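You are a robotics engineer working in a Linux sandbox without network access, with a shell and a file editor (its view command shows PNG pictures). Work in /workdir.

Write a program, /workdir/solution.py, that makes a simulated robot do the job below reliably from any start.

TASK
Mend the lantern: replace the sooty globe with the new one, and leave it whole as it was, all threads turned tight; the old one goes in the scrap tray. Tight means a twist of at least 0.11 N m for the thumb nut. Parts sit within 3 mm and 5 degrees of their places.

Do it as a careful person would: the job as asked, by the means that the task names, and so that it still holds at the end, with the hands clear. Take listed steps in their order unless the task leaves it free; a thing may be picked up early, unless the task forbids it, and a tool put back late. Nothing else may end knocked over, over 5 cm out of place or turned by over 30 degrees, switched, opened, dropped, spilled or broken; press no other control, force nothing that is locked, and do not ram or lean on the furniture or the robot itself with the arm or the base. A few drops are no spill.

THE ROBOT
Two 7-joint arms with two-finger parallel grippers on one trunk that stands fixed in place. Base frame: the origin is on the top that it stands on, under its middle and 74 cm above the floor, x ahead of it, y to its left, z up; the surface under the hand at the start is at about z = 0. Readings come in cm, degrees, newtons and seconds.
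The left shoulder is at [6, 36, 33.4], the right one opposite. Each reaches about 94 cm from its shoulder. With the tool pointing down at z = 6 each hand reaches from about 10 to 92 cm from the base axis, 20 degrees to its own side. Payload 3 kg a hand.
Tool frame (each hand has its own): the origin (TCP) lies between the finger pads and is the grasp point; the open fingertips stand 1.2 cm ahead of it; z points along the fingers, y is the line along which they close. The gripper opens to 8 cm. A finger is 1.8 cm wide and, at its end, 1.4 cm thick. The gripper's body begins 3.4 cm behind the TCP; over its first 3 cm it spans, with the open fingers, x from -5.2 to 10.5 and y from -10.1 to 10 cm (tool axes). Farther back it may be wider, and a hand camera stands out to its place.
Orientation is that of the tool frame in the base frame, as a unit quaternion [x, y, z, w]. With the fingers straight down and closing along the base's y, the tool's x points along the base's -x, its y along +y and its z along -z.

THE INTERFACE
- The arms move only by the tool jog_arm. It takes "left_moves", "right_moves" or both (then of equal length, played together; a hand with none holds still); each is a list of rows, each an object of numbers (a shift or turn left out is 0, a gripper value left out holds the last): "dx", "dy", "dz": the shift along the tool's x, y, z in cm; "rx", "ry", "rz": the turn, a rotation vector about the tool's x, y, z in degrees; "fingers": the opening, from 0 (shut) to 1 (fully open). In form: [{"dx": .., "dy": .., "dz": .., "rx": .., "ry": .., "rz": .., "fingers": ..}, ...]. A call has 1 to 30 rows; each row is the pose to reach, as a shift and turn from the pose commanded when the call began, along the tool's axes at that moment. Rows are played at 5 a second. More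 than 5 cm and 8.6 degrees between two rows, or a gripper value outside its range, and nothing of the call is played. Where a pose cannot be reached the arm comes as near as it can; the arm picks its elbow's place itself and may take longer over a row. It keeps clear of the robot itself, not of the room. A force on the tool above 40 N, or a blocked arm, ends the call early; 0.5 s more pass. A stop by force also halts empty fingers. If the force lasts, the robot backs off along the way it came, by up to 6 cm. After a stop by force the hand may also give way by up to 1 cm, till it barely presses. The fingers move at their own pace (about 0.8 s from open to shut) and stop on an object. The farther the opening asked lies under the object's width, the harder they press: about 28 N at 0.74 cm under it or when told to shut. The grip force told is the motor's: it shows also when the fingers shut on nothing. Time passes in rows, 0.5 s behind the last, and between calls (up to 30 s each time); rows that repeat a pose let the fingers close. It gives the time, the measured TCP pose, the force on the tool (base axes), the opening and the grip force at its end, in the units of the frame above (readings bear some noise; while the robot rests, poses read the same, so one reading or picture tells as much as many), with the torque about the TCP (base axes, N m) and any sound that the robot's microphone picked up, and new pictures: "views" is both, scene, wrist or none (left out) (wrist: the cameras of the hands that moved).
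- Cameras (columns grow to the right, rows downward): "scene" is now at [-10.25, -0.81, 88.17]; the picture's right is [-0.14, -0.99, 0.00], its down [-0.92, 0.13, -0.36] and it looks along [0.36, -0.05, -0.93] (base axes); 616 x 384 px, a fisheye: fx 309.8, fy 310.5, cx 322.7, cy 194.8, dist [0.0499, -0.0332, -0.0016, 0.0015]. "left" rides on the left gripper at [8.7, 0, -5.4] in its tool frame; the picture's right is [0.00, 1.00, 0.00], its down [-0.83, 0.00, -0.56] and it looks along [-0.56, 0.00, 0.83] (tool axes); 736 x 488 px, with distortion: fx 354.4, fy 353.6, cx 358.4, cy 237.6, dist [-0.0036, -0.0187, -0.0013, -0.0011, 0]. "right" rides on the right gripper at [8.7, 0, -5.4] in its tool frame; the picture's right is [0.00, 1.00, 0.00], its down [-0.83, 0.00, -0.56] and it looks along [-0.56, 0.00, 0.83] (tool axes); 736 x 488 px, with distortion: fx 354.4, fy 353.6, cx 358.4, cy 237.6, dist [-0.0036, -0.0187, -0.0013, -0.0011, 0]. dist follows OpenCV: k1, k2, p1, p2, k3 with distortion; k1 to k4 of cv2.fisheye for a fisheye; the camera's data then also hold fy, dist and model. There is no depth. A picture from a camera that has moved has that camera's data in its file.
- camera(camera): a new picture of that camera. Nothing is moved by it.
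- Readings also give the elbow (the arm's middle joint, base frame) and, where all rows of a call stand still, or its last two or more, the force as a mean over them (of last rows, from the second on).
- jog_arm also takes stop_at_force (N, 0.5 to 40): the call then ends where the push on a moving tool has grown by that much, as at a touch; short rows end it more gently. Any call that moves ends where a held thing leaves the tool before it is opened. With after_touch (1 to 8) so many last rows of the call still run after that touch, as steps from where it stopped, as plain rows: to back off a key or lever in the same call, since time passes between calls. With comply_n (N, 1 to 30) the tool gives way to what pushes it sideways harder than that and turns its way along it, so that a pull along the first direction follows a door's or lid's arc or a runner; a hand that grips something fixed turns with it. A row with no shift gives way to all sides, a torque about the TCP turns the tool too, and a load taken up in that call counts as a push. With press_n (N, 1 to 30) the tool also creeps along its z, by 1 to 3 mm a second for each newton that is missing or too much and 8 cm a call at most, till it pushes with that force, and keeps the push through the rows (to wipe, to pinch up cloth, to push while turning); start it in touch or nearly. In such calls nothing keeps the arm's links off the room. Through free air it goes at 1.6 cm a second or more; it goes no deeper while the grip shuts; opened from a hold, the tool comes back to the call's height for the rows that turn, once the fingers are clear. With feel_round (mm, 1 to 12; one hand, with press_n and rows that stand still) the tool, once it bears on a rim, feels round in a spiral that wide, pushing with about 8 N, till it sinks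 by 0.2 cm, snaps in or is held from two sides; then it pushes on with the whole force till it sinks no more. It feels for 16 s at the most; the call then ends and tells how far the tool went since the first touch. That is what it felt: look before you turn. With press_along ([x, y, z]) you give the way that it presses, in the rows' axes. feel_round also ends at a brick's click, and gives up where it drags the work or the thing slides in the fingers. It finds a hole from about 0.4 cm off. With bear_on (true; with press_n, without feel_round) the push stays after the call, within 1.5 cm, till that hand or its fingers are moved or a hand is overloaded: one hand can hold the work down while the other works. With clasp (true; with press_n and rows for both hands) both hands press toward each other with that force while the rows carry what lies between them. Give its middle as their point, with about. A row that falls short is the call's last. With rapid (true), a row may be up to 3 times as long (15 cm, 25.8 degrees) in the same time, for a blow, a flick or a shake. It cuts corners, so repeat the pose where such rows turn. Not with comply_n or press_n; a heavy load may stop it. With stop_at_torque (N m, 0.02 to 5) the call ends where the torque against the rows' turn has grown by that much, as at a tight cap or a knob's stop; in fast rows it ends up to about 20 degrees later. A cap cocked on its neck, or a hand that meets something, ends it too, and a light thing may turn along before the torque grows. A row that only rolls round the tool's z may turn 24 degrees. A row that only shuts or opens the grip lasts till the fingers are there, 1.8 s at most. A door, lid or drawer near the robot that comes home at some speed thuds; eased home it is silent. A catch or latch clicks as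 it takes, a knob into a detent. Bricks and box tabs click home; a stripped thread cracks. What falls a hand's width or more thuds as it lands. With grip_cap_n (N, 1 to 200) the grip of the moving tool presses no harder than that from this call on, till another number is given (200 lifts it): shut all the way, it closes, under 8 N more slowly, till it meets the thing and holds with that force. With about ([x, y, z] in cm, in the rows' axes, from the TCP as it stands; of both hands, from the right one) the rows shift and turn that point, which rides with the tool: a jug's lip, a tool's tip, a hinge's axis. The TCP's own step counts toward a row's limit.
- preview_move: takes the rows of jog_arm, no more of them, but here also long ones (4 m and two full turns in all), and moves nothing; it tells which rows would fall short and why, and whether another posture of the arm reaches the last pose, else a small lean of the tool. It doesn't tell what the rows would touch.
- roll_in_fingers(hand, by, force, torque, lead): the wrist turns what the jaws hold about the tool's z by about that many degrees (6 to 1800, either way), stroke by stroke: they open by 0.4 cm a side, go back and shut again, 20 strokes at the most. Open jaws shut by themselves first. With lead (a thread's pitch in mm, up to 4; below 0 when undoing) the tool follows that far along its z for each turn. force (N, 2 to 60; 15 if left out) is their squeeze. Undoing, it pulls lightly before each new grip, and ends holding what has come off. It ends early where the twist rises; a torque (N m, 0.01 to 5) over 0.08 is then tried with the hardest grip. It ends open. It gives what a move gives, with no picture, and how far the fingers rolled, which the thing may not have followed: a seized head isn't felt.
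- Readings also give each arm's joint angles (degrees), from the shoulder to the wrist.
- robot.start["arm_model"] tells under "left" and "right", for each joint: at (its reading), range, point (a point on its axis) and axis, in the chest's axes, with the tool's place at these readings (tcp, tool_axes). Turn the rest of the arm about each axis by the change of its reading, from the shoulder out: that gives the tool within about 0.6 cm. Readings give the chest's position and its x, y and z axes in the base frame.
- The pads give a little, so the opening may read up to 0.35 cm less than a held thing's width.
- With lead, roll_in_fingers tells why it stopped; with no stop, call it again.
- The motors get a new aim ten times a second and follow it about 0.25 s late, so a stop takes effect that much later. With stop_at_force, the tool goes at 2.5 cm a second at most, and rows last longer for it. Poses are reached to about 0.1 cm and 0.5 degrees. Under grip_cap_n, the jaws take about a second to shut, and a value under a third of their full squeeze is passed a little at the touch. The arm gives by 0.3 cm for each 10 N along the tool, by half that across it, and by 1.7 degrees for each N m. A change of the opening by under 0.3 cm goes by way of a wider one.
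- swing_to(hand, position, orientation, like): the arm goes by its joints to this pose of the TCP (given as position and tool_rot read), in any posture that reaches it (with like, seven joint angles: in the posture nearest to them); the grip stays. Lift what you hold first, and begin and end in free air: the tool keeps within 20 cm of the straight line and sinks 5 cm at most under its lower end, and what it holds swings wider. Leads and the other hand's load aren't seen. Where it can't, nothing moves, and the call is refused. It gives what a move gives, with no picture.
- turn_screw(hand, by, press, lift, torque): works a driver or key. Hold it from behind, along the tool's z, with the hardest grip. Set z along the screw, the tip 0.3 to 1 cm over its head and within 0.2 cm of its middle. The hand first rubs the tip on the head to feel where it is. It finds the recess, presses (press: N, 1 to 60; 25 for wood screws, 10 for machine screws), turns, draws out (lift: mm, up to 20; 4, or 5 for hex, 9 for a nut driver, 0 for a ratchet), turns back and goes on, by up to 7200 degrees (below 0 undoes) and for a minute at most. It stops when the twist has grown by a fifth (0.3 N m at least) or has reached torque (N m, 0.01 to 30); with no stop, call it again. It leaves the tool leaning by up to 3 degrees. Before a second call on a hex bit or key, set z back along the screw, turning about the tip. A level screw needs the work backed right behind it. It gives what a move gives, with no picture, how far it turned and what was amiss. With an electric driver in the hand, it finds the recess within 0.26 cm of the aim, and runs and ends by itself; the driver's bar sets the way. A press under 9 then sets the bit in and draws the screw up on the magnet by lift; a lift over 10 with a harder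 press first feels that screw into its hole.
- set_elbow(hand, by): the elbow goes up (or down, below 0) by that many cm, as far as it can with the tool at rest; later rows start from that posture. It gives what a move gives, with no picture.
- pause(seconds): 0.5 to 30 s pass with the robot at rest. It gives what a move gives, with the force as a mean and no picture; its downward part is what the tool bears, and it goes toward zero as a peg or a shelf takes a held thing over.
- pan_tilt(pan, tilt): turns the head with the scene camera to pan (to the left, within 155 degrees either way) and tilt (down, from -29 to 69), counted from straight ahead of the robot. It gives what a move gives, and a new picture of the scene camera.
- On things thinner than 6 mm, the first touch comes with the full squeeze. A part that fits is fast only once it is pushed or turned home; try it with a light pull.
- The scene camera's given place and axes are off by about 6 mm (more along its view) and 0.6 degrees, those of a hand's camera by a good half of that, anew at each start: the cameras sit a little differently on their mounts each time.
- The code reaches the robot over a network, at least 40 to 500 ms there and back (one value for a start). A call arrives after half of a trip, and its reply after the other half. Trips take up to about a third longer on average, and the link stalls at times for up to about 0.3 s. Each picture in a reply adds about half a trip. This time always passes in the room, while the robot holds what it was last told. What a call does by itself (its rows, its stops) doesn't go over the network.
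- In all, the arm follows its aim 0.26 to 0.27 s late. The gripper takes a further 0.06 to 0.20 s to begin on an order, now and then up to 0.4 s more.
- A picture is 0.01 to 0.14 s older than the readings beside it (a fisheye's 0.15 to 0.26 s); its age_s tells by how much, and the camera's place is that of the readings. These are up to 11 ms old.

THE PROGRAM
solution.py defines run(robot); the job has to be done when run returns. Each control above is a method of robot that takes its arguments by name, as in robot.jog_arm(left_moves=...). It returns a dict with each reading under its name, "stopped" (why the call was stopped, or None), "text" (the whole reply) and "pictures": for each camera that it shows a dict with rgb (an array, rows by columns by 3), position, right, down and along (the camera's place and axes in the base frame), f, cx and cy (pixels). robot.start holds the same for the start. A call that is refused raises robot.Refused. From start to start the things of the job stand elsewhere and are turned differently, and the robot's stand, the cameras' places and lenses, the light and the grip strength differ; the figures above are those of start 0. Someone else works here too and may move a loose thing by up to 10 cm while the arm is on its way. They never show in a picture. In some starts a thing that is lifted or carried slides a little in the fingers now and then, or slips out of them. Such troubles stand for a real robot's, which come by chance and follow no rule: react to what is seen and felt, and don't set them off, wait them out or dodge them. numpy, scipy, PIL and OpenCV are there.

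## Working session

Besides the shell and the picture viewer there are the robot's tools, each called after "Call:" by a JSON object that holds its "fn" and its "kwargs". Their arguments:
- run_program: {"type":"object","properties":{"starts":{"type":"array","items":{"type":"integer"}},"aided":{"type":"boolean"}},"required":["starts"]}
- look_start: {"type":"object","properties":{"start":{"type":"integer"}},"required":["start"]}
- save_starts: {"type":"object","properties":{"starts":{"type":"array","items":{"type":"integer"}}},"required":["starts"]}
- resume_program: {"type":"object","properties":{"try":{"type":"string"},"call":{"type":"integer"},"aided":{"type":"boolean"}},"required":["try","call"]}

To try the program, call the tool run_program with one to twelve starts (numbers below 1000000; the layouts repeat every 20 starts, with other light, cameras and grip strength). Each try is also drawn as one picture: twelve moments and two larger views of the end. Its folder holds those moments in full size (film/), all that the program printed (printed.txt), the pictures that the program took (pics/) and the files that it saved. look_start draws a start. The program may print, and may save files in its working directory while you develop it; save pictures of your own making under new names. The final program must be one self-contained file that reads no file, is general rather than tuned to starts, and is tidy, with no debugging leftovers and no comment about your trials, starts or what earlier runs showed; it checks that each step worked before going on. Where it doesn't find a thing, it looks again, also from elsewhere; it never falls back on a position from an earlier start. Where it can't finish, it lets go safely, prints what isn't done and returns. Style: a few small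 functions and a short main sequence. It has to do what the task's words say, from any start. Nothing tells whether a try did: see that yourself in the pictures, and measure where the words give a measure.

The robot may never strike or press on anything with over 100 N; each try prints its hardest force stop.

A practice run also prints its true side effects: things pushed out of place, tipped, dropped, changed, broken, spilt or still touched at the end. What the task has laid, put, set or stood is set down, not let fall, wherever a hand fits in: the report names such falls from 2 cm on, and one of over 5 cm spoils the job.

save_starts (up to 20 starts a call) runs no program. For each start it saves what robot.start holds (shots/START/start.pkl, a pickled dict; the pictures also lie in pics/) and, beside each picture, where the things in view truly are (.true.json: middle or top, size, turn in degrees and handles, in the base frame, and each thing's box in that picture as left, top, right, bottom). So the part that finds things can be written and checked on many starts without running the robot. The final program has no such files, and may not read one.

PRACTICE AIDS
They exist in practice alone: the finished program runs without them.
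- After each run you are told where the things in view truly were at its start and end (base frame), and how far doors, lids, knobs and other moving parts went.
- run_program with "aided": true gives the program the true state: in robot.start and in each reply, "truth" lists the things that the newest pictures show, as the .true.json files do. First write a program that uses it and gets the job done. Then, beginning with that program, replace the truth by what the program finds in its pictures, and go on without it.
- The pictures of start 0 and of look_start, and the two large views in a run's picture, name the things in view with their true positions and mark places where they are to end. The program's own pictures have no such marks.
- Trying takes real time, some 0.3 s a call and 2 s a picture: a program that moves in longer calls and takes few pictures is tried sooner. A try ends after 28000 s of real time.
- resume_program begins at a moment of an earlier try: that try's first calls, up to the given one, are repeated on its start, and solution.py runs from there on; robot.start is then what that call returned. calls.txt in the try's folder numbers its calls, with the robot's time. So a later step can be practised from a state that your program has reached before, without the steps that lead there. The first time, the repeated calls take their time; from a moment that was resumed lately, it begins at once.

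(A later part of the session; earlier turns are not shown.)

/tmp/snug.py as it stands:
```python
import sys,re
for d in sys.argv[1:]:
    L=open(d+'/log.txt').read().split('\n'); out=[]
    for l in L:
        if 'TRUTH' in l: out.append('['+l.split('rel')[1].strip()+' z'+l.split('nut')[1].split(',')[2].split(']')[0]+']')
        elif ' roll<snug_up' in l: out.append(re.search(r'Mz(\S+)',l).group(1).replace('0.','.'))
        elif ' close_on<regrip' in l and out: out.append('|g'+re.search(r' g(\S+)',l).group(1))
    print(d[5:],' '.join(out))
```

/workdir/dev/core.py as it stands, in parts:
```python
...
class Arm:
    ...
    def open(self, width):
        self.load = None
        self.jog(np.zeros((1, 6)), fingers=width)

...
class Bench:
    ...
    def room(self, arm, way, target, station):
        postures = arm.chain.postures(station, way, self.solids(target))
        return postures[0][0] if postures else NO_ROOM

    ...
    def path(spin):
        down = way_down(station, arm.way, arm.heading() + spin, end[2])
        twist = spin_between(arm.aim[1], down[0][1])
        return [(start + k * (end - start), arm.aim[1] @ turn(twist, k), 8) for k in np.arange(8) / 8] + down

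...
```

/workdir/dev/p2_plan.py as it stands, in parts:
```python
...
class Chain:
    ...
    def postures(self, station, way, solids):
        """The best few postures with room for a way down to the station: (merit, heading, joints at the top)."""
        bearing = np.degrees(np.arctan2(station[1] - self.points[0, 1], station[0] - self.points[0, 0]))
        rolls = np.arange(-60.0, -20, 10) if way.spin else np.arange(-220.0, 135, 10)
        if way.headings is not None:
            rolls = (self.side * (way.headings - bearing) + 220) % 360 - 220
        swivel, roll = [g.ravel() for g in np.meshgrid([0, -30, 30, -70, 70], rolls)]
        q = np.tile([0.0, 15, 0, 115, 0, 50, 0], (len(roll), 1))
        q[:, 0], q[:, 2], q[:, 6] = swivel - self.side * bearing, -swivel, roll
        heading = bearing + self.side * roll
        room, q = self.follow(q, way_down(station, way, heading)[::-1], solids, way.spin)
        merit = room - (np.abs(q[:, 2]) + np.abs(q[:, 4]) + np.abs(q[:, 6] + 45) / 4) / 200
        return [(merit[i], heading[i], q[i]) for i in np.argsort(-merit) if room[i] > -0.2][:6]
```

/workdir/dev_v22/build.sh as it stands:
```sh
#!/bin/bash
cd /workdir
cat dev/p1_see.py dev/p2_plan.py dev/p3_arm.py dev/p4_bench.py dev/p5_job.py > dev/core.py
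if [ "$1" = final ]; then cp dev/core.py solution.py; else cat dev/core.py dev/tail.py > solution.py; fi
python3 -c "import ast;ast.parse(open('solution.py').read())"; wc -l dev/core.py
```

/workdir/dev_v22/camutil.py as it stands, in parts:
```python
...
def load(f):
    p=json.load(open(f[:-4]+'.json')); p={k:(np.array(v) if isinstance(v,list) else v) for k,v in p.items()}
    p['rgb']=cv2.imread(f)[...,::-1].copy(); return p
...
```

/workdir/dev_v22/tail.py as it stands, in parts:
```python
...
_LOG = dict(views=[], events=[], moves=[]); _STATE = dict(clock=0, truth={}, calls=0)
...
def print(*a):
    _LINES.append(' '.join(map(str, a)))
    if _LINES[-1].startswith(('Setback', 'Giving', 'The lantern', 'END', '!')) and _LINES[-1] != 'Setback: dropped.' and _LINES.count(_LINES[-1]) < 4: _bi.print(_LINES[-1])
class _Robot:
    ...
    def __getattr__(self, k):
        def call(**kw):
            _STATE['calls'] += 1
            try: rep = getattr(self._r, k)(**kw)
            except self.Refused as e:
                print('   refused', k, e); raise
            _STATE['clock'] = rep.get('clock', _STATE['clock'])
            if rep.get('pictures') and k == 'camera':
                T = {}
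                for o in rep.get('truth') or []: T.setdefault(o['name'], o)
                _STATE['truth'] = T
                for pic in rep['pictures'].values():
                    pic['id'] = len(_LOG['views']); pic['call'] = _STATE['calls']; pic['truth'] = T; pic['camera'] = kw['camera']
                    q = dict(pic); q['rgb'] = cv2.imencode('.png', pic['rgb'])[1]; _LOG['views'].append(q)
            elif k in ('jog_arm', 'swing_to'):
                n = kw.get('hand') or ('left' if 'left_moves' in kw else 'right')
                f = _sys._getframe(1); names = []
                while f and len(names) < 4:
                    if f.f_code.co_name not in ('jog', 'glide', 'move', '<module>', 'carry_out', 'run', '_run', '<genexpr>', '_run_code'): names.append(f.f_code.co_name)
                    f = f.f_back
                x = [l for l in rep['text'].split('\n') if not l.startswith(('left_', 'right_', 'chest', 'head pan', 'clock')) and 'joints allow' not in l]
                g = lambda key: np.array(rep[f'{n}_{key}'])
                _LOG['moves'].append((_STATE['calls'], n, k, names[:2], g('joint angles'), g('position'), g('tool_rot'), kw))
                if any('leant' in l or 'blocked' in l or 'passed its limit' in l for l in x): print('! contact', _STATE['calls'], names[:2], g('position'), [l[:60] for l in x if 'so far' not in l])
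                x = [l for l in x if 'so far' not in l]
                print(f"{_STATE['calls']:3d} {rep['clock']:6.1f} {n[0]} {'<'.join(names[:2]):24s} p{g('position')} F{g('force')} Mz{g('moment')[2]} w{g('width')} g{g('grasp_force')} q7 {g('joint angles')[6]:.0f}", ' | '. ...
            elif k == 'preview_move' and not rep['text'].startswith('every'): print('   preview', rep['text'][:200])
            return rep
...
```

```bash
cd /workdir/dev; python3 - <<'EOF'
import sys; sys.path.insert(0,'/tmp'); from ed import sub
sub('p2_plan.py','''np.argsort(-merit) if room[i] > -0.2][:6]''','''np.argsort(-merit) if room[i] > -0.2 and abs(q[i, 2]) < 100][:6]''')
sub('tail.py',"not in ('jog', 'glide', 'move', ","not in ('jog', 'glide', 'move', 'move_toward', 'swing_leg', ")
sub('tail.py',"""                _LOG['moves'].append(""","""                if k == 'swing_to' and np.abs(g('joint angles') - kw['like']).max() > 15: print('   posture off', g('joint angles'), np.array(kw['like']))
                _LOG['moves'].append(""")
EOF
cd ..; dev/build.sh; awk 'length>120{print FILENAME":"FNR": "length}' dev/p?_*.py
```

```text
1297 dev/core.py
```

Call:
{"fn": "run_program", "kwargs": {"starts": [76,80,81,82,83,84,85,86,87,88,89], "aided": true}}

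```text
start 76: the program ran to its end; ended at 993 s after 521 calls; force stops 0; side effects: none; picture: runs/031_start76/film.png
truly, at the start (base frame, cm): gas lantern middle [29.1, 5.8, 10.4], turned -142.0 degrees; new globe middle [41.8, 27.0, 3.1], turned 1.0 degrees; hood middle [29.1, 5.8, 17.7], turned -142.0 degrees; thumb nut middle [29.1, 5.8, 20.1], turned -142.0 degrees; sooty globe middle [29.1, 5.8, 13.5], turned -142.0 degrees; scrap tray top [20.0, -16.2, 0.4], turned -105.0 degrees; leaflet middle [52.9, -8.1, 13.3], turned -101.0 degrees
truly, at the end (base frame, cm): gas lantern middle [29.0, 7.1, 10.4], turned -150.0 degrees; new globe middle [29.0, 7.1, 13.5], turned -13.0 degrees; hood middle [28.9, 7.1, 17.7], turned 165.0 degrees; thumb nut middle [29.0, 7.1, 20.0], turned 130.0 degrees; sooty globe middle [20.0, -16.0, 3.5], turned -151.0 degrees; scrap tray top [20.0, -16.2, 0.4], turned -105.0 degrees
Setback: the hood is no longer between the fingers.
The lantern is mended.
END clock 993.3 calls 521 views 83 cpu 65

start 80: the program ran to its end; ended at 707 s after 480 calls; force stops 0; side effects: none; picture: runs/031_start80/film.png
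truly, at the start (base frame, cm): gas lantern middle [25.0, 5.0, 10.4], turned -98.0 degrees; new globe middle [10.4, 15.8, 3.1], turned 119.0 degrees; hood middle [25.0, 5.0, 17.7], turned -98.0 degrees; thumb nut middle [25.0, 5.0, 20.1], turned -98.0 degrees; sooty globe middle [25.0, 5.0, 13.5], turned -98.0 degrees; scrap tray top [26.4, -11.7, 0.4], turned -83.0 degrees; leaflet middle [56.8, -12.7, 13.3], turned -91.0 degrees
truly, at the end (base frame, cm): gas lantern middle [25.4, 6.0, 10.4], turned -87.0 degrees; new globe middle [25.4, 6.0, 13.5], turned 116.0 degrees; hood middle [25.3, 6.0, 17.7], turned -91.0 degrees; thumb nut middle [25.4, 6.0, 20.0], turned 48.0 degrees; sooty globe middle [26.1, -12.0, 3.5], turned -159.0 degrees; scrap tray top [26.4, -11.7, 0.4], turned -83.0 degrees
The lantern is mended.
END clock 707.4 calls 480 views 81 cpu 58

start 81: the program ran to its end; ended at 793 s after 489 calls; force stops 0; side effects: none; picture: runs/031_start81/film.png
truly, at the start (base frame, cm): gas lantern middle [30.2, 20.5, 10.4], turned -88.0 degrees; new globe middle [32.6, 35.6, 3.1], turned -84.0 degrees; hood middle [30.2, 20.5, 17.7], turned -88.0 degrees; thumb nut middle [30.2, 20.5, 20.1], turned -88.0 degrees; sooty globe middle [30.2, 20.5, 13.5], turned -88.0 degrees; scrap tray top [20.5, 4.0, 0.4], turned -119.0 degrees; leaflet middle [56.7, 4.7, 13.3], turned -111.0 degrees
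truly, at the end (base frame, cm): gas lantern middle [30.4, 20.4, 10.4], turned -86.0 degrees; new globe middle [30.3, 20.5, 13.5], turned -88.0 degrees; hood middle [30.4, 20.5, 17.7], turned -85.0 degrees; thumb nut middle [30.4, 20.4, 20.0], turned 132.0 degrees; sooty globe middle [20.3, 4.1, 3.5], turned -81.0 degrees; scrap tray top [20.5, 4.0, 0.4], turned -119.0 degrees
The lantern is mended.
END clock 793.0 calls 489 views 76 cpu 56

start 82: the program ran to its end; ended at 825 s after 481 calls; force stops 0; side effects: none; picture: runs/031_start82/film.png
truly, at the start (base frame, cm): gas lantern middle [35.7, 2.6, 10.4], turned -96.0 degrees; new globe middle [19.8, 10.5, 3.1], turned 79.0 degrees; hood middle [35.7, 2.6, 17.7], turned -96.0 degrees; thumb nut middle [35.7, 2.6, 20.1], turned -96.0 degrees; sooty globe middle [35.7, 2.6, 13.5], turned -96.0 degrees; scrap tray top [19.6, -4.9, 0.4], turned -84.0 degrees; leaflet middle [53.8, -28.9, 13.3], turned -107.0 degrees
truly, at the end (base frame, cm): gas lantern middle [37.6, 2.4, 10.4], turned -106.0 degrees; new globe middle [37.6, 2.4, 13.5], turned 58.0 degrees; hood middle [37.6, 2.4, 17.7], turned -137.0 degrees; thumb nut middle [37.6, 2.4, 20.0], turned -71.0 degrees; sooty globe middle [20.0, -5.0, 3.5], turned -85.0 degrees
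The lantern is mended.
END clock 825.0 calls 481 views 77 cpu 57

start 83: the program ran to its end; ended at 782 s after 482 calls; force stops 0; side effects: none; picture: runs/031_start83/film.png
truly, at the start (base frame, cm): gas lantern middle [16.1, 16.3, 10.4], turned -88.0 degrees; new globe middle [18.1, 28.7, 3.1], turned 130.0 degrees; hood middle [16.1, 16.3, 17.7], turned -88.0 degrees; thumb nut middle [16.1, 16.3, 20.1], turned -88.0 degrees; sooty globe middle [16.1, 16.3, 13.5], turned -88.0 degrees; scrap tray top [19.4, -6.8, 0.4], turned -91.0 degrees; leaflet middle [44.5, 3.9, 13.3], turned -83.0 degrees
truly, at the end (base frame, cm): gas lantern middle [16.9, 17.0, 10.4], turned -106.0 degrees; new globe middle [16.9, 17.0, 13.5], turned 108.0 degrees; hood middle [16.9, 17.0, 17.7], turned -105.0 degrees; thumb nut middle [16.9, 17.0, 20.0], turned 3.0 degrees; sooty globe middle [19.9, -6.9, 3.5], turned -84.0 degrees; scrap tray top [19.4, -6.8, 0.4], turned -91.0 degrees
Setback: the left hand was stopped on its way.
The lantern is mended.
END clock 781.8 calls 482 views 80 cpu 59

start 84: the program ran to its end; ended at 725 s after 485 calls; force stops 0; side effects: none; picture: runs/031_start84/film.png
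truly, at the start (base frame, cm): gas lantern middle [26.6, 16.5, 10.4], turned -97.0 degrees; new globe middle [41.5, 27.6, 3.1], turned 26.0 degrees; hood middle [26.6, 16.5, 17.7], turned -97.0 degrees; thumb nut middle [26.6, 16.5, 20.1], turned -97.0 degrees; sooty globe middle [26.6, 16.5, 13.5], turned -97.0 degrees; scrap tray top [21.1, -0.1, 0.4], turned -91.0 degrees; leaflet middle [59.4, -11.7, 13.3], turned -104.0 degrees
truly, at the end (base frame, cm): gas lantern middle [26.0, 18.1, 10.4], turned -108.0 degrees; new globe middle [26.0, 18.0, 13.5], turned 9.0 degrees; hood middle [25.9, 18.1, 17.7], turned -108.0 degrees; thumb nut middle [26.0, 18.1, 20.0], turned -88.0 degrees; sooty globe middle [21.0, -1.1, 3.5], turned -166.0 degrees; scrap tray top [21.1, -0.1, 0.4], turned -91.0 degrees
The lantern is mended.
END clock 724.5 calls 485 views 78 cpu 56

start 85: the program ran to its end; ended at 741 s after 477 calls; force stops 0; side effects: none; picture: runs/031_start85/film.png
truly, at the start (base frame, cm): gas lantern middle [21.7, 21.9, 10.4], turned -117.0 degrees; new globe middle [29.0, 34.9, 3.1], turned 137.0 degrees; hood middle [21.7, 21.9, 17.7], turned -117.0 degrees; thumb nut middle [21.7, 21.9, 20.1], turned -117.0 degrees; sooty globe middle [21.7, 21.9, 13.5], turned -117.0 degrees; scrap tray top [13.3, 0.1, 0.4], turned -81.0 degrees; leaflet middle [59.8, -5.2, 13.3], turned -93.0 degrees
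truly, at the end (base frame, cm): gas lantern middle [21.9, 22.4, 10.4], turned -117.0 degrees; new globe middle [21.8, 22.5, 13.5], turned 133.0 degrees; hood middle [21.9, 22.5, 17.7], turned -111.0 degrees; thumb nut middle [21.9, 22.4, 20.0], turned -166.0 degrees; sooty globe middle [12.9, 0.0, 3.5], turned -110.0 degrees; scrap tray top [13.3, 0.1, 0.4], turned -81.0 degrees
The lantern is mended.
END clock 740.9 calls 477 views 77 cpu 54

start 86: the program ran to its end; ended at 821 s after 489 calls; force stops 0; side effects: none; picture: runs/031_start86/film.png
truly, at the start (base frame, cm): gas lantern middle [22.0, 19.6, 10.4], turned -68.0 degrees; new globe middle [51.2, 17.6, 3.1], turned 146.0 degrees; hood middle [22.0, 19.6, 17.7], turned -68.0 degrees; thumb nut middle [22.0, 19.6, 20.1], turned -68.0 degrees; sooty globe middle [22.0, 19.6, 13.5], turned -68.0 degrees; scrap tray top [32.5, -9.7, 0.4], turned -97.0 degrees; leaflet middle [54.9, -16.6, 13.3], turned -97.0 degrees
truly, at the end (base frame, cm): gas lantern middle [22.0, 20.6, 10.4], turned -67.0 degrees; new globe middle [22.1, 20.6, 13.5], turned 50.0 degrees; hood middle [22.1, 20.6, 17.7], turned -67.0 degrees; thumb nut middle [22.0, 20.6, 20.0], turned -67.0 degrees; sooty globe middle [32.0, -10.0, 3.5], turned 14.0 degrees; scrap tray top [32.5, -9.7, 0.4], turned -97.0 degrees
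The lantern is mended.
END clock 821.0 calls 489 views 80 cpu 56

start 87: the program ran to its end; ended at 700 s after 465 calls; force stops 0; side effects: none; picture: runs/031_start87/film.png
truly, at the start (base frame, cm): gas lantern middle [24.2, 9.6, 10.4], turned -114.0 degrees; new globe middle [37.2, 14.1, 3.1], turned 128.0 degrees; hood middle [24.2, 9.6, 17.7], turned -114.0 degrees; thumb nut middle [24.2, 9.6, 20.1], turned -114.0 degrees; sooty globe middle [24.2, 9.6, 13.5], turned -114.0 degrees; scrap tray top [33.2, -16.5, 0.4], turned -60.0 degrees; leaflet middle [63.8, -20.8, 13.3], turned -91.0 degrees
truly, at the end (base frame, cm): gas lantern middle [24.2, 10.2, 10.4], turned -120.0 degrees; new globe middle [24.3, 10.2, 13.5], turned 116.0 degrees; hood middle [24.2, 10.2, 17.7], turned -133.0 degrees; thumb nut middle [24.2, 10.2, 20.0], turned 60.0 degrees; sooty globe middle [33.0, -17.0, 3.5], turned -109.0 degrees; scrap tray top [33.2, -16.5, 0.4], turned -60.0 degrees
The lantern is mended.
END clock 699.5 calls 465 views 77 cpu 56

start 88: the program ran to its end; ended at 856 s after 584 calls; force stops 0; side effects: none; picture: runs/031_start88/film.png
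truly, at the start (base frame, cm): gas lantern middle [39.2, 0.6, 10.4], turned -108.0 degrees; new globe middle [29.5, 19.4, 3.1], turned 5.0 degrees; hood middle [39.2, 0.6, 17.7], turned -108.0 degrees; thumb nut middle [39.2, 0.6, 20.1], turned -108.0 degrees; sooty globe middle [39.2, 0.6, 13.5], turned -108.0 degrees; scrap tray top [21.3, -10.5, 0.4], turned -56.0 degrees; leaflet middle [62.1, -21.5, 13.3], turned -93.0 degrees
truly, at the end (base frame, cm): gas lantern middle [41.4, 0.8, 10.4], turned -129.0 degrees; new globe middle [41.4, 0.7, 13.5], turned -22.0 degrees; hood middle [41.5, 0.8, 17.7], turned -130.0 degrees; thumb nut middle [41.4, 0.8, 20.0], turned -59.0 degrees; sooty globe middle [21.1, -11.1, 3.5], turned -101.0 degrees; scrap tray top [21.3, -10.5, 0.4], turned -56.0 degrees
Setback: the nut doesn't get tight.
The lantern is mended.
END clock 856.0 calls 584 views 92 cpu 60

start 89: the program ran to its end; ended at 708 s after 473 calls; force stops 0; side effects: none; picture: runs/031_start89/film.png
truly, at the start (base frame, cm): gas lantern middle [22.1, -6.2, 10.4], turned -131.0 degrees; new globe middle [26.9, 11.9, 3.1], turned 64.0 degrees; hood middle [22.1, -6.2, 17.7], turned -131.0 degrees; thumb nut middle [22.1, -6.2, 20.1], turned -131.0 degrees; sooty globe middle [22.1, -6.2, 13.5], turned -131.0 degrees; scrap tray top [28.5, -26.9, 0.4], turned -75.0 degrees; leaflet middle [59.4, -21.4, 13.3], turned -92.0 degrees
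truly, at the end (base frame, cm): gas lantern middle [20.9, -6.5, 10.4], turned -139.0 degrees; new globe middle [21.0, -6.4, 13.5], turned 51.0 degrees; hood middle [20.9, -6.5, 17.7], turned -136.0 degrees; thumb nut middle [20.9, -6.5, 20.0], turned -104.0 degrees; sooty globe middle [27.9, -27.0, 3.5], turned -81.0 degrees; scrap tray top [28.5, -26.9, 0.4], turned -75.0 degrees
The lantern is mended.
END clock 708.0 calls 473 views 77 cpu 57
```

```bash
cd /workdir; python3 /tmp/snug.py runs/031_* | cut -c1-700; grep -c "posture off\|refused" runs/031_*/log.txt | tr '\n' ' '; n=$(grep -n "Setback" runs/031_start83/log.txt | head -1 | cut -d: -f1); sed -n "$((n-6)),$((n+1))p" runs/031_start83/log.txt | cut -c1-260
```

```text
031_start76 [-50.0 z 20.0] |g39.6 .02 .05 .05 .08 .03 -.05 .08 .08 .11 .14 .14 .16 .15 .14 .18 .28 [-80.0 z 20.1]
031_start80 [151.0 z 20.0] |g35.9 .04 .08 .11 .16 .11 .13 .14 .12 .07 .02 -.02 |g36.0 -.01 .03 .14 .19 [135.0 z 20.1]
031_start81 [-118.0 z 20.0] |g26.3 .08 .02 -.01 .08 .09 .04 .04 .06 .03 .07 .14 .13 .14 .16 .18 [-142.0 z 20.1]
031_start82 [57.0 z 20.0] |g30.0 .04 .06 .11 .06 .06 .09 .14 .16 .15 .18 [35.0 z 20.1]
031_start83 [120.0 z 20.0] |g44.2 .1 .15 .15 .13 .23 [109.0 z 20.1]
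031_start84 [49.0 z 20.0] |g33.8 .01 .06 .07 .04 .07 .08 .14 .13 .13 .16 .14 .16 .28 [20.0 z 20.1]
031_start85 [-26.0 z 20.0] |g24.3 .03 .06 .06 .05 .08 .07 .14 .13 .15 .18 [-49.0 z 20.0]
031_start86 [22.0 z 20.0] |g32.2 .02 .09 .09 .14 .09 .06 .11 .18 .18 [0.0 z 20.1]
031_start87 [-156.0 z 20.0] |g39.7 -.04 .05 .04 .04 .06 .16 .08 .11 .16 .16 .14 .2 [-180.0 z 20.1]
031_start88 [84.0 z 20.0] |g21.9 .03 .06 .08 .07 .13 .11 |g22.1 .09 -.01 |g21.9 .06 .04 .02 |g22.0 .02 .11 |g21.2 .07 |g22.1 .06 |g22.6 .13 |g21.9 [74.0 z 20.0] |g22.3 .05 .13 .11 .18 |g21.8 -.03 .08 .14 .19 [70.0 z 20.1]
031_start89 [64.0 z 20.0] |g33.9 .05 .11 .1 .06 .11 .16 .09 .07 .15 .1 .06 .02 .08 .16 .09 .08 .1 .22 .2 [35.0 z 20.1]
runs/031_start76/log.txt:3 runs/031_start80/log.txt:2 runs/031_start81/log.txt:1 runs/031_start82/log.txt:3 runs/031_start83/log.txt:1 runs/031_start84/log.txt:3 runs/031_start85/log.txt:3 runs/031_start86/log.txt:2 runs/031_start87/log.txt:0 runs/031_start88/log.txt:0 runs/031_start89/log.txt:5         fit examine v[38] new globe [18.1  28.65  0.    0.    0.  ] seen 0.95 err [-0.   -0.05  0.  ] tilt 0 yaw 130.0
      sight v38 call 243 new globe True score 0.99 [18.1  28.65  0.  ] lie 0 0.0 true [18.1 28.7  0. ] tilt 0
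244  417.8 l approach<reach_for       p[18.04 28.66 14.94] F[ 0.1  0.8 -0.4] Mz0.01 w7.96 g0.0 q7 7 left hand out of reach, approached as far as the arm can: row 4 (row 4: the arm would meet the robot's body; short by 2.6 cm and 0.0 degrees)
        fit examine v[39] new globe [18.09 28.64  0.    0.    0.  ] seen 0.94 err [-0.01 -0.06  0.  ] tilt 0 yaw 130.0
      sight v39 call 245 new globe True score 1.00 [18.09 28.64  0.  ] lie 0 0.0 true [18.1 28.7  0. ] tilt 0
246  419.1 l close_in<fetch           p[18.05 28.67 14.96] F[-0.9 -0.8 -0.3] Mz0.01 w7.96 g0.1 q7 7 left hand out of reach, approached as far as the arm can: row 1 (row 1: the arm would meet the robot's body; short by 2.2 cm and 0.0 degrees)
Setback: the left hand was stopped on its way.
247  420.0 l open<free_hands          p[18.04 28.67 14.96] F[ 0.   0.5 -0.3] Mz-0.01 w7.96 g0.0 q7 7 
```

```bash
cd /workdir; n=$(grep -n "TRUTH" runs/031_start88/log.txt | head -1 | cut -d: -f1); sed -n "$((n-12)),$((n+50))p" runs/031_start88/log.txt | cut -c1-170
```

```text
433  676.3 r regrip_nut<run_down      p[40.12  0.58 21.26] F[-0.3  0.2  0. ] Mz-0.02 w4.2 g0.0 q7 -189 
434  677.8 r close_on<regrip_nut      p[40.08  0.6  21.24] F[-0.8  0.8  0.5] Mz0.03 w2.49 g21.8 q7 -189 
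435  679.0 r bear_down<run_down       p[40.05  0.66 21.24] F[-2.1  1.7  6. ] Mz0.0 w2.49 g22.6 q7 -189 
436  680.2 r bear_down<run_down       p[40.06  0.69 21.2 ] F[-2.8 -1.1  7.8] Mz-0.01 w2.47 g21.6 q7 -189 
437  683.8 r roll<run_down            p[40.1   0.59 21.1 ] F[-0.3  0.6  0.8] Mz-0.01 w2.47 g21.7 q7 83 stopped in row 14 (right hand): the torque grew by the amount asked
438  684.8 r open<regrip_nut          p[40.1   0.59 21.1 ] F[-0.2 -0.5  0. ] Mz-0.02 w4.17 g0.2 q7 83 
439  688.4 r roll<regrip_nut          p[40.16  0.59 21.1 ] F[0.  0.4 0.7] Mz-0.02 w4.17 g0.0 q7 -189 
        fit regrip_nut v[75] nut [40.19  0.53 19.35  0.    0.  ] seen 0.91 err [ 0.09 -0.07  0.1 ] tilt 0 yaw -19.0
441  689.6 r regrip_nut<run_down      p[40.16  0.49 21.19] F[-0.4  0.  -0.9] Mz0.0 w4.17 g0.0 q7 -189 
442  691.1 r close_on<regrip_nut      p[40.2   0.52 21.21] F[-3.3 -0.1  0.1] Mz-0.01 w2.45 g21.7 q7 -190 
443  692.3 r bear_down<run_down       p[40.17  0.57 21.2 ] F[-3.7 -1.6  9.8] Mz0.02 w2.45 g22.2 q7 -189 
444  693.3 r roll<run_down            p[40.22  0.65 21.15] F[ 0.  -0.3 -0.6] Mz0.06 w2.45 g22.2 q7 -184 stopped in row 3 (right hand): the torque grew by the amount asked
     TRUTH [40.3, 0.7, 10.4] -107.0 nut [40.3, 0.7, 20.0] -23.0 rel 84.0
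446  694.6 r open<regrip_nut          p[40.22  0.65 21.14] F[-0.1 -0.6 -0.3] Mz0.0 w4.17 g0.1 q7 -184 
447  695.6 r roll<regrip_nut          p[40.22  0.65 21.14] F[ 0.5  0.3 -0.4] Mz0.0 w4.17 g0.0 q7 -189 
        fit regrip_nut v[77] nut [40.31  0.6  19.35  0.    0.  ] seen 0.92 err [ 0.01 -0.1   0.1 ] tilt 0 yaw -23.0
449  696.9 r regrip_nut<snug_up       p[40.22  0.65 21.14] F[ 0.6 -0.5  0.1] Mz-0.02 w4.17 g0.1 q7 -189 
450  698.3 r close_on<regrip_nut      p[40.23  0.65 21.14] F[-0.2 -0.5 -0.1] Mz-0.05 w2.48 g21.9 q7 -189 
451  699.6 r bear_down<snug_up        p[40.25  0.67 21.12] F[-2.5 -3.2 10.4] Mz-0.06 w2.47 g21.8 q7 -189 
452  700.8 r roll<snug_up             p[40.26  0.67 21.05] F[-2.4  0.9  9. ] Mz0.03 w2.47 g21.9 q7 -186 
453  702.0 r bear_down<snug_up        p[40.27  0.67 21.05] F[-2.4 -1.5 10.4] Mz0.01 w2.47 g21.7 q7 -186 
454  703.3 r roll<snug_up             p[40.3   0.7  21.01] F[-3.1 -0.4 10.7] Mz0.06 w2.47 g22.4 q7 -183 
455  704.5 r roll<snug_up             p[40.3   0.7  21.01] F[-2.6 -0.4  8.2] Mz0.08 w2.47 g21.9 q7 -180 
456  705.7 r bear_down<snug_up        p[40.33  0.72 21.03] F[-4.2 -0.6 12.3] Mz0.11 w2.47 g21.9 q7 -180 
457  707.0 r roll<snug_up             p[40.33  0.73 21.01] F[-1.6  3.4 11.7] Mz0.07 w2.47 g21.7 q7 -177 
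458  708.3 r roll<snug_up             p[40.37  0.68 20.99] F[-0.7  0.7 10.3] Mz0.13 w2.47 g22.0 q7 -174 
459  709.5 r bear_down<snug_up        p[40.38  0.7  20.95] F[-2.3 -1.3 16.7] Mz0.1 w2.47 g22.5 q7 -174 
460  710.8 r roll<snug_up             p[40.41  0.7  20.82] F[-1.1 -0.8 12.5] Mz0.11 w2.46 g22.1 q7 -171 
461  712.0 r bear_down<regrip_nut     p[40.39  0.65 20.83] F[2.3 2.  2.1] Mz0.02 w2.46 g21.9 q7 -171 
462  713.1 r open<regrip_nut          p[40.35  0.61 20.71] F[-0.1 -0.6 -1. ] Mz-0.01 w4.19 g0.0 q7 -171 
463  714.1 r roll<regrip_nut          p[40.33  0.64 20.74] F[0.4 0.1 0.3] Mz0.01 w4.19 g0.1 q7 -189 
        fit regrip_nut v[78] nut [40.44  0.58 19.32  0.    0.  ] seen 0.91 err [ 0.04 -0.02  0.07] tilt 0 yaw -33.0
465  715.4 r regrip_nut<snug_up       p[40.46  0.53 21.15] F[ 0.4 -0.4  0.2] Mz0.02 w4.19 g0.0 q7 -189 
466  716.8 r close_on<regrip_nut      p[40.44  0.54 21.15] F[-1.2  0.8  0.9] Mz0.0 w2.53 g22.1 q7 -189 
467  718.1 r bear_down<snug_up        p[40.41  0.59 21.13] F[-2.9  0.9  8.5] Mz0.0 w2.53 g21.1 q7 -189 
468  719.3 r bear_down<snug_up        p[40.42  0.62 21.07] F[-3.5 -1.2 12.1] Mz0.02 w2.53 g22.3 q7 -189 
469  720.5 r roll<snug_up             p[40.43  0.63 20.98] F[-3.6  0.5  7.7] Mz0.09 w2.52 g21.7 q7 -186 
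470  721.8 r bear_down<snug_up        p[40.45  0.64 20.94] F[-4.5  0.  12.4] Mz0.0 w2.52 g22.1 q7 -186 
471  723.1 r roll<snug_up             p[40.44  0.67 20.8 ] F[-0.5  1.1 10.6] Mz-0.01 w2.53 g22.0 q7 -183 
472  724.3 r bear_down<regrip_nut     p[40.45  0.59 20.84] F[-0.4  1.4 -0.2] Mz-0.01 w2.53 g22.2 q7 -183 
473  725.3 r open<regrip_nut          p[40.45  0.48 20.81] F[0.  0.5 0.3] Mz0.0 w4.22 g0.1 q7 -184 
474  726.3 r roll<regrip_nut          p[40.45  0.49 20.81] F[ 0.2 -0.2  0.2] Mz0.0 w4.22 g0.1 q7 -189 
        fit regrip_nut v[79] nut [40.48  0.56 19.34  0.    0.  ] seen 0.91 err [ 0.08 -0.04  0.09] tilt 0 yaw -33.0
476  727.6 r regrip_nut<snug_up       p[40.45  0.59 21.15] F[-0.2 -0.4 -0.1] Mz0.03 w4.22 g0.1 q7 -189 
477  728.9 r close_on<regrip_nut      p[40.43  0.55 21.14] F[-1.4  0.6  0.3] Mz0.02 w2.55 g21.9 q7 -189 
478  730.1 r bear_down<snug_up        p[40.44  0.6  21.11] F[-3.3 -2.  11. ] Mz0.02 w2.55 g21.5 q7 -189 
479  731.3 r roll<snug_up             p[40.44  0.61 21.01] F[-3.5  0.8 10.3] Mz0.06 w2.54 g21.7 q7 -186 
480  732.6 r bear_down<snug_up        p[40.46  0.63 21.  ] F[-3.2 -1.9 10.8] Mz0.03 w2.54 g21.9 q7 -186 
481  733.8 r roll<snug_up             p[40.46  0.63 20.9 ] F[-4.   1.3  8.6] Mz0.04 w2.52 g21.9 q7 -183 
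482  735.0 r bear_down<snug_up        p[40.48  0.64 20.86] F[-4.3  0.6 13.1] Mz-0.06 w2.52 g21.8 q7 -182 
483  736.3 r roll<snug_up             p[40.5   0.65 20.81] F[-4.2 -0.2 11.6] Mz0.02 w2.5 g21.7 q7 -180 
484  737.5 r bear_down<regrip_nut     p[40.5   0.59 20.82] F[-1.3  2.1  2.1] Mz0.0 w2.5 g21.7 q7 -180 
485  738.5 r open<regrip_nut          p[40.49  0.53 20.71] F[0.7 0.1 0.5] Mz-0.01 w4.21 g0.1 q7 -180 
486  739.5 r roll<regrip_nut          p[40.48  0.55 20.72] F[ 0.1 -0.1  0.1] Mz0.01 w4.21 g0.1 q7 -189 
        fit regrip_nut v[80] nut [40.52  0.57 19.33  0.    0.  ] seen 0.91 err [ 0.02 -0.03  0.08] tilt 0 yaw -33.0
488  740.9 r regrip_nut<snug_up       p[40.5   0.54 21.05] F[-0.2 -0.3  0.5] Mz-0.01 w4.21 g0.0 q7 -189 
489  742.3 r close_on<regrip_nut      p[40.47  0.56 21.03] F[-1.2  0.2 -0.7] Mz0.02 w2.53 g22.0 q7 -189 
490  743.5 r bear_down<snug_up        p[40.58  0.62 21.04] F[-3.4 -0.3 11.3] Mz0.02 w2.53 g22.0 q7 -189 
491  744.8 r bear_down<snug_up        p[40.57  0.68 20.94] F[-3.8 -0.7 11.4] Mz0.05 w2.53 g21.8 q7 -189 
492  746.0 r roll<snug_up             p[40.54  0.7  20.83] F[-2.   2.4  8.5] Mz0.02 w2.53 g22.2 q7 -186 
493  747.2 r bear_down<snug_up        p[40.55  0.7  20.82] F[-4.3  1.5 12.3] Mz-0.02 w2.53 g21.9 q7 -186 
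494  748.4 r roll<snug_up             p[40.58  0.74 20.8 ] F[-1.4  2.8 12.4] Mz0.11 w2.53 g22.3 q7 -183 
495  749.7 r bear_down<regrip_nut     p[40.5   0.59 20.86] F[1.6 2.7 2.6] Mz-0.01 w2.53 g21.8 q7 -183 
```

```bash
cd /workdir; cat > /tmp/lat.py <<'EOF'
import re,glob,sys,numpy as np
np.set_printoptions(suppress=True,precision=1,linewidth=200)
for d in sys.argv[1:]:
    out=[]
    for what in ('unscrew','run_down','snug_up'):
        R=[]
        for l in open(d+'/log.txt'):
            m=re.match(r'\s*\d+\s+[\d.]+ (\w) roll<'+what+r'\s+p\[([^\]]*)\] F\[([^\]]*)\] Mz(\S+) w\S+ g(\S+)',l)
            if m:
                p=np.array(m[2].split(),float); F=np.array(m[3].split(),float); u=p[:2]-[6,36 if m[1]=='l' else -36]; r=np.linalg.norm(u); u/=r
                if F[2]>4: R.append([F[:2]@u,u[0]*F[1]-u[1]*F[0],F[2]]); g=m[5]
        R=np.array(R); out.append(f'{what} n{len(R)} mean{R.mean(0)} sd{R.std(0)}')
    print(d[-11:],f'r{r:.0f} g{g}',' | '.join(out[::2]))
EOF
python3 /tmp/lat.py runs/031_* runs/030_*; grep -h "posture off\|refused" runs/031_*/log.txt | cut -c1-200 | head -12
```

```text
031_start76 r49 g39.9 unscrew n14 mean[-0.4 -1.1 11.6] sd[2.2 1.  1.6] | snug_up n16 mean[-1.6  0.3 12. ] sd[1.4 1.1 1.9]
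031_start80 r46 g36.3 unscrew n15 mean[-0.1 -1.8 10.3] sd[2.8 1.2 2.6] | snug_up n15 mean[-1.1  0.6 11.9] sd[1.1 1.1 1.4]
031_start81 r62 g25.5 unscrew n15 mean[-1.8 -0.1 10.4] sd[2.1 1.3 2.8] | snug_up n15 mean[-0.7 -1.1 11.4] sd[1.4 1.  1.5]
031_start82 r46 g30.1 unscrew n15 mean[-1.7 -1.  11.1] sd[1.7 1.5 1.6] | snug_up n10 mean[-1.5  0.1 11.9] sd[1.5 1.8 3. ]
031_start83 r54 g44.1 unscrew n15 mean[-2.3  0.2 13.1] sd[2.2 1.1 1.8] | snug_up n5 mean[-1.5  0.8 12.2] sd[1.8 0.7 1.6]
031_start84 r58 g34.2 unscrew n15 mean[-1.4 -1.4 10.6] sd[2.  0.8 1.6] | snug_up n13 mean[-1.   0.4 12.2] sd[1.7 1.4 1.9]
031_start85 r61 g23.6 unscrew n15 mean[-2.4  0.1 11. ] sd[1.8 1.1 1.7] | snug_up n10 mean[-1.7  0.5 11.8] sd[0.7 0.8 1.2]
031_start86 r59 g32.1 unscrew n15 mean[-2.3 -0.3 10.7] sd[2.4 1.1 2.5] | snug_up n9 mean[-1.   1.2 12.6] sd[1.9 1.  2.1]
031_start87 r50 g39.9 unscrew n14 mean[-0.5 -0.9 11.2] sd[1.9 1.  1.8] | snug_up n12 mean[-2.1  0.3 12.4] sd[1.4 0.7 2.3]
031_start88 r51 g22.2 unscrew n14 mean[-2.4  0.3 10.6] sd[2.1 1.1 2.1] | snug_up n24 mean[-0.6  1.9 10.2] sd[1.3 1.  1.5]
031_start89 r45 g34.0 unscrew n15 mean[ 1.4 -1.1 10.8] sd[1.8 1.2 1.3] | snug_up n19 mean[-1.8  0.4 12.8] sd[1.  0.9 1.5]
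030_start70 r43 g36.6 unscrew n15 mean[-1.4 -0.4 11.8] sd[2.3 1.8 2.6] | snug_up n19 mean[-2.   0.6 12.3] sd[1.7 1.3 2.9]
030_start71 r54 g24.1 unscrew n15 mean[-1.5 -1.  11.4] sd[2.2 1.5 2.4] | snug_up n17 mean[-0.2  1.4 11.4] sd[1.7 1.1 1.7]
030_start72 r60 g43.5 unscrew n15 mean[-1.5 -0.8 10. ] sd[1.9 1.3 2.4] | snug_up n6 mean[-1.9  0.8 12.2] sd[1.2 0.4 1.4]
030_start73 r49 g31.7 unscrew n14 mean[-2.6 -0.1 11.4] sd[1.5 1.2 2.2] | snug_up n10 mean[-1.6  0.6 10.8] sd[1.4 0.8 1.6]
030_start74 r47 g31.5 unscrew n15 mean[-0.9 -1.2 10.9] sd[1.4 1.  2.4] | snug_up n13 mean[-1.4  1.  11.2] sd[1.6 1.  1.6]
030_start75 r70 g34.6 unscrew n15 mean[-1.4  0.1 11. ] sd[1.4 0.7 2. ] | snug_up n6 mean[-1.8  0.4 11.7] sd[0.8 0.7 1.4]
030_start76 r48 g40.5 unscrew n15 mean[-0.2 -0.7 11.5] sd[0.7 0.8 1.3] | snug_up n10 mean[-1.3 -0.1 11.4] sd[1.6 1.3 1.8]
030_start77 r45 g30.9 unscrew n15 mean[-0.7 -1.2 11. ] sd[1.4 1.6 1.7] | snug_up n11 mean[-1.8 -0.5 12.1] sd[1.6 1.1 2.3]
030_start78 r48 g44.3 unscrew n15 mean[-2.6 -0.3 11.6] sd[1.7 1.2 1.2] | snug_up n11 mean[-1.   0.8 10.5] sd[0.7 1.1 1.4]
030_start79 r44 g33.0 unscrew n15 mean[-2.5 -1.  12.9] sd[2.3 1.4 2.7] | snug_up n19 mean[-0.8 -0.2 12.1] sd[1.9 1.  2.6]
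   posture off [-34.4   1.7  -5.1 100.7   0.9  77.6  -0.7] [-63.27   1.68  24.23 100.97  -0.05  77.3    0.2 ]
   posture off [-85.5  -0.5  43.8 108.5  12.6  90.5  15.1] [-66.2   -0.44  24.55 108.55  12.34  90.47  15.14]
   posture off [-71.5   1.   17.8 101.4   2.2  77.3  -7.9] [-95.37   1.27  42.08 101.39   1.41  77.2   -7.22]
   posture off [-69.4   1.   12.3  98.6   0.7  80.2   1.2] [-93.84   1.17  37.08  98.73   0.13  80.13   1.96]
   posture off [-71.2   1.7  16.  100.2   1.6  78.  -10.3] [-96.28   1.79  41.61 100.56   0.5   77.61  -9.62]
   posture off [ 39.7   2.6  -3.7 110.   19.7 100.3  24.4] [ 22.7    2.64  13.52 110.08  19.08  99.91  25.02]
   posture off [-36.3  -0.3   2.8 104.    0.3  76.2   5.5] [-60.82  -0.31  27.19 104.08   0.51  76.22   5.31]
   posture off [ 14.6  -1.7   3.7 111.8   3.3  68.9  -5.1] [ -4.2   -1.71  22.32 111.74   3.89  69.01  -5.52]
   posture off [ 11.2  -1.4   6.4 111.6  11.4  98.1  10.9] [ -7.51  -1.39  25.01 111.5   11.6   98.32  10.47]
   posture off [ 22.1  -1.9  -4.  112.4   1.2  69.2  32.5] [  3.67  -2.01  14.16 112.45   1.97  69.26  31.92]
   posture off [ 45.2   1.8  23.6 112.2  -0.8  66.3 -39.5] [ 68.51   1.56  -0.   112.41  -0.    66.03 -40.01]
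   posture off [ -7.4  -0.7  19.2 114.9   0.1 111.    0. ] [ 11.89  -0.78  -0.   115.01  -0.   110.77  -0.  ]
```

```bash
cd /workdir; cat > /tmp/drift.py <<'EOF'
import pickle,sys,numpy as np
np.set_printoptions(suppress=True,precision=1,linewidth=200)
for d in sys.argv[1:]:
    L=pickle.load(open(d+'/log.pkl','rb'))
    calls={m[0]:m[3] for m in L['moves']}
    V=[(v['call'],v['truth']['gas lantern']) for v in L['views'] if 'gas lantern' in v['truth']]
    acc={}
    for (c0,a),(c1,b) in zip(V,V[1:]):
        names={calls[c][1] for c in range(c0,c1) if c in calls and calls[c][0]=='roll' and calls[c][1] in('unscrew','run_down','snug_up')}
        k=names.pop() if names else 'other'
        e=acc.setdefault(k,np.zeros(3)); e+=[b['centre'][0]-a['centre'][0],b['centre'][1]-a['centre'][1],(b['yaw']-a['yaw']+180)%360-180]
    print(d[-11:],' '.join(f'{k} {np.hypot(*v[:2]):.1f}cm {v[2]:+.0f}°' for k,v in sorted(acc.items())))
EOF
python3 /tmp/drift.py runs/031_* runs/030_*
```

```text
031_start76 other 0.1cm -1° run_down 0.8cm -9° snug_up 0.1cm -4° unscrew 0.4cm +6°
031_start80 other 0.1cm +0° run_down 0.1cm +0° snug_up 0.1cm -3° unscrew 0.9cm +14°
031_start81 other 0.0cm +0° run_down 0.1cm -3° snug_up 0.1cm -2° unscrew 0.3cm +7°
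031_start82 other 0.1cm +0° run_down 1.3cm -15° snug_up 0.1cm -5° unscrew 0.9cm +10°
031_start83 other 0.1cm +0° run_down 0.7cm -18° snug_up 0.1cm -4° unscrew 0.1cm +4°
031_start84 other 0.1cm +0° run_down 1.3cm -12° snug_up 0.1cm -5° unscrew 0.4cm +6°
031_start85 other 0.1cm +0° run_down 0.3cm -2° snug_up 0.0cm -2° unscrew 0.4cm +4°
031_start86 other 0.2cm +0° run_down 0.5cm -4° snug_up 0.0cm -2° unscrew 0.4cm +7°
031_start87 other 0.1cm +0° run_down 0.2cm -9° snug_up 0.1cm -3° unscrew 0.3cm +6°
031_start88 other 0.1cm +0° run_down 0.7cm -14° snug_up 1.0cm -14° unscrew 0.6cm +7°
031_start89 other 0.1cm +0° run_down 0.7cm -6° snug_up 0.1cm -6° unscrew 0.4cm +4°
030_start70 other 0.1cm +0° run_down 0.6cm -5° snug_up 0.4cm -13° unscrew 0.4cm +11°
030_start71 other 0.1cm -1° run_down 0.6cm -7° snug_up 0.4cm -9° unscrew 0.9cm +13°
030_start72 other 0.1cm +0° run_down 1.0cm -11° snug_up 0.1cm -3° unscrew 0.5cm +12°
030_start73 other 0.0cm +0° run_down 0.4cm -2° snug_up 0.0cm -1° unscrew 0.3cm +5°
030_start74 other 0.0cm +0° run_down 0.2cm -4° snug_up 0.2cm -3° unscrew 0.2cm +5°
030_start75 other 0.1cm +0° run_down 0.1cm +2° snug_up 0.2cm -2° unscrew 0.1cm +2°
030_start76 other 0.2cm -1° run_down 0.4cm +2° snug_up 0.1cm -2° unscrew 0.4cm +7°
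030_start77 other 0.1cm +0° run_down 0.1cm +0° snug_up 0.1cm -3° unscrew 0.1cm +5°
030_start78 other 0.0cm +0° run_down 0.4cm -1° snug_up 0.0cm -1° unscrew 0.4cm +4°
030_start79 other 0.1cm +0° run_down 0.4cm -7° snug_up 0.1cm -8° unscrew 0.4cm +5°
```

```bash
cd /workdir; n=$(grep -n "Setback" runs/031_start88/log.txt | head -1 | cut -d: -f1); sed -n "$((n-30)),\$p" runs/031_start88/log.txt | grep "snug_up\|TRUTH\|close_on\|run_down\|fit regrip" | grep -v "regrip_nut<" | cut -c1-130
```

```text
493  747.2 r bear_down<snug_up        p[40.55  0.7  20.82] F[-4.3  1.5 12.3] Mz-0.02 w2.53 g21.9 q7 -186 
494  748.4 r roll<snug_up             p[40.58  0.74 20.8 ] F[-1.4  2.8 12.4] Mz0.11 w2.53 g22.3 q7 -183 
        fit regrip_nut v[81] nut [40.64  0.66 19.34  0.    0.  ] seen 0.92 err [ 0.04 -0.04  0.09] tilt 0 yaw -35.0
501  755.8 r close_on<regrip_nut      p[40.63  0.72 21.13] F[-1.3  1.6 -0.4] Mz0.03 w2.52 g21.2 q7 -189 
502  757.0 r bear_down<snug_up        p[40.62  0.77 21.03] F[-3.4 -1.6 11.7] Mz0.02 w2.52 g22.1 q7 -189 
503  758.2 r bear_down<snug_up        p[40.67  0.78 20.92] F[-3.9  1.6 12.5] Mz0.02 w2.51 g22.3 q7 -189 
504  759.4 r roll<snug_up             p[40.7   0.77 20.83] F[-0.3  2.8  9.1] Mz0.07 w2.51 g21.6 q7 -186 
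        fit regrip_nut v[82] nut [40.74  0.67 19.34  0.    0.  ] seen 0.92 err [ 0.04 -0.03  0.09] tilt 0 yaw -36.0
510  765.2 r close_on<regrip_nut      p[40.74  0.66 21.07] F[-0.7  0.6 -0.3] Mz-0.04 w2.52 g22.1 q7 -189 
511  766.5 r bear_down<snug_up        p[40.73  0.73 20.89] F[-4.2 -0.4 12.2] Mz0.01 w2.54 g22.3 q7 -189 
512  767.7 r bear_down<snug_up        p[40.73  0.73 20.88] F[-5.   1.9 12.3] Mz0.07 w2.54 g22.3 q7 -189 
513  768.9 r roll<snug_up             p[40.77  0.77 20.82] F[-1.8  0.1 10.1] Mz0.06 w2.54 g22.3 q7 -186 
        fit regrip_nut v[83] nut [40.83  0.67 19.35  0.    0.  ] seen 0.91 err [ 0.03 -0.03  0.1 ] tilt 0 yaw -38.0
519  774.9 r close_on<regrip_nut      p[40.74  0.62 21.11] F[-0.3  1.   0.6] Mz0.04 w2.51 g22.6 q7 -189 
520  776.2 r bear_down<snug_up        p[40.78  0.7  20.98] F[-4.2 -3.  12.1] Mz0.04 w2.51 g22.0 q7 -189 
521  777.4 r bear_down<snug_up        p[40.8   0.71 20.81] F[-4.4 -0.7 12.7] Mz0.04 w2.51 g22.2 q7 -189 
522  778.6 r roll<snug_up             p[40.86  0.77 20.82] F[-2.2  0.3 11.7] Mz0.13 w2.5 g22.1 q7 -186 
        fit regrip_nut v[86] nut [40.94  0.7  19.33  0.    0.  ] seen 0.91 err [ 0.04 -0.1   0.08] tilt 0 yaw -40.0
540  803.6 r close_on<regrip_nut      p[40.91  0.7  21.07] F[-1.1  1.1  0.7] Mz-0.02 w2.5 g21.9 q7 -188 
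541  804.9 r bear_down<run_down       p[40.9   0.76 21.05] F[-2.8 -1.   4.3] Mz0.05 w2.5 g22.2 q7 -188 
542  806.1 r bear_down<run_down       p[40.9   0.78 21.05] F[-2.8 -1.3  9.4] Mz0.02 w2.5 g22.2 q7 -188 
543  807.5 r roll<run_down            p[41.03  0.76 20.96] F[ 0.1 -0.9  0.2] Mz0.03 w2.54 g22.1 q7 -177 stopped in row 3 (right ha
     TRUTH [41.0, 0.8, 10.4] -122.0 nut [41.0, 0.8, 20.0] -48.0 rel 74.0
        fit regrip_nut v[88] nut [41.08  0.68 19.33  0.    0.  ] seen 0.89 err [ 0.08 -0.12  0.08] tilt 0 yaw -48.0
549  812.5 r close_on<regrip_nut      p[41.07  0.73 21.14] F[-1.6  0.9 -0.4] Mz0.05 w2.48 g22.3 q7 -189 
550  813.7 r bear_down<snug_up        p[41.09  0.79 21.15] F[-4.3 -2.2 10.6] Mz0.04 w2.48 g22.5 q7 -189 
551  815.0 r roll<snug_up             p[41.11  0.88 21.14] F[-1.4  2.9 10.3] Mz0.05 w2.48 g22.7 q7 -187 
552  816.2 r roll<snug_up             p[41.18  0.82 21.09] F[0.5 0.  9.5] Mz0.13 w2.48 g22.6 q7 -184 
553  817.4 r bear_down<snug_up        p[41.19  0.83 21.09] F[-1.8 -0.3 13.4] Mz0.07 w2.48 g21.5 q7 -184 
554  818.7 r roll<snug_up             p[41.22  0.83 20.96] F[-0.5  1.2 11.6] Mz0.11 w2.5 g22.0 q7 -180 
555  819.9 r bear_down<snug_up        p[41.21  0.86 20.84] F[-0.4 -0.2 12.4] Mz0.08 w2.5 g22.0 q7 -180 
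556  821.1 r bear_down<snug_up        p[41.22  0.85 20.81] F[-2.2  1.3 13.8] Mz0.07 w2.5 g22.0 q7 -180 
557  822.4 r roll<snug_up             p[41.22  0.86 20.81] F[-1.8 -0.4 13.1] Mz0.18 w2.5 g22.2 q7 -178 
        fit regrip_nut v[89] nut [41.32  0.78 19.34  0.    0.  ] seen 0.91 err [ 0.02 -0.12  0.09] tilt 0 yaw -56.0
563  828.4 r close_on<regrip_nut      p[41.34  0.75 21.16] F[-0.4  0.5  0.1] Mz0.02 w2.5 g21.8 q7 -189 
564  829.7 r bear_down<snug_up        p[41.33  0.85 21.15] F[-2.7 -2.9 10.7] Mz-0.05 w2.5 g21.9 q7 -189 
565  830.9 r roll<snug_up             p[41.3   0.82 21.04] F[-1.9  0.5  8.5] Mz-0.03 w2.5 g21.8 q7 -186 
566  832.1 r bear_down<snug_up        p[41.31  0.82 21.  ] F[-3.4  0.7 12.1] Mz-0.1 w2.5 g21.6 q7 -186 
567  833.4 r roll<snug_up             p[41.32  0.84 20.94] F[-1.4  0.8  9.5] Mz0.08 w2.48 g22.3 q7 -183 
568  834.6 r roll<snug_up             p[41.38  0.84 20.92] F[-2.4  0.3  7.9] Mz0.14 w2.48 g22.5 q7 -180 
569  835.8 r bear_down<snug_up        p[41.38  0.85 20.92] F[-1.2 -2.  13.2] Mz0.07 w2.48 g22.0 q7 -180 
570  837.1 r roll<snug_up             p[41.41  0.86 20.88] F[-0.1  0.9 10.8] Mz0.19 w2.48 g22.2 q7 -177 
571  838.3 r bear_down<snug_up        p[41.4   0.83 20.88] F[2.4 2.4 4.4] Mz0.04 w2.48 g22.0 q7 -177 
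572  839.5 r bear_down<snug_up        p[41.33  0.81 20.9 ] F[1.5 0.9 1.2] Mz-0.02 w2.48 g22.4 q7 -177 
     TRUTH [41.4, 0.8, 10.4] -129.0 nut [41.3, 0.8, 20.1] -59.0 rel 70.0
```

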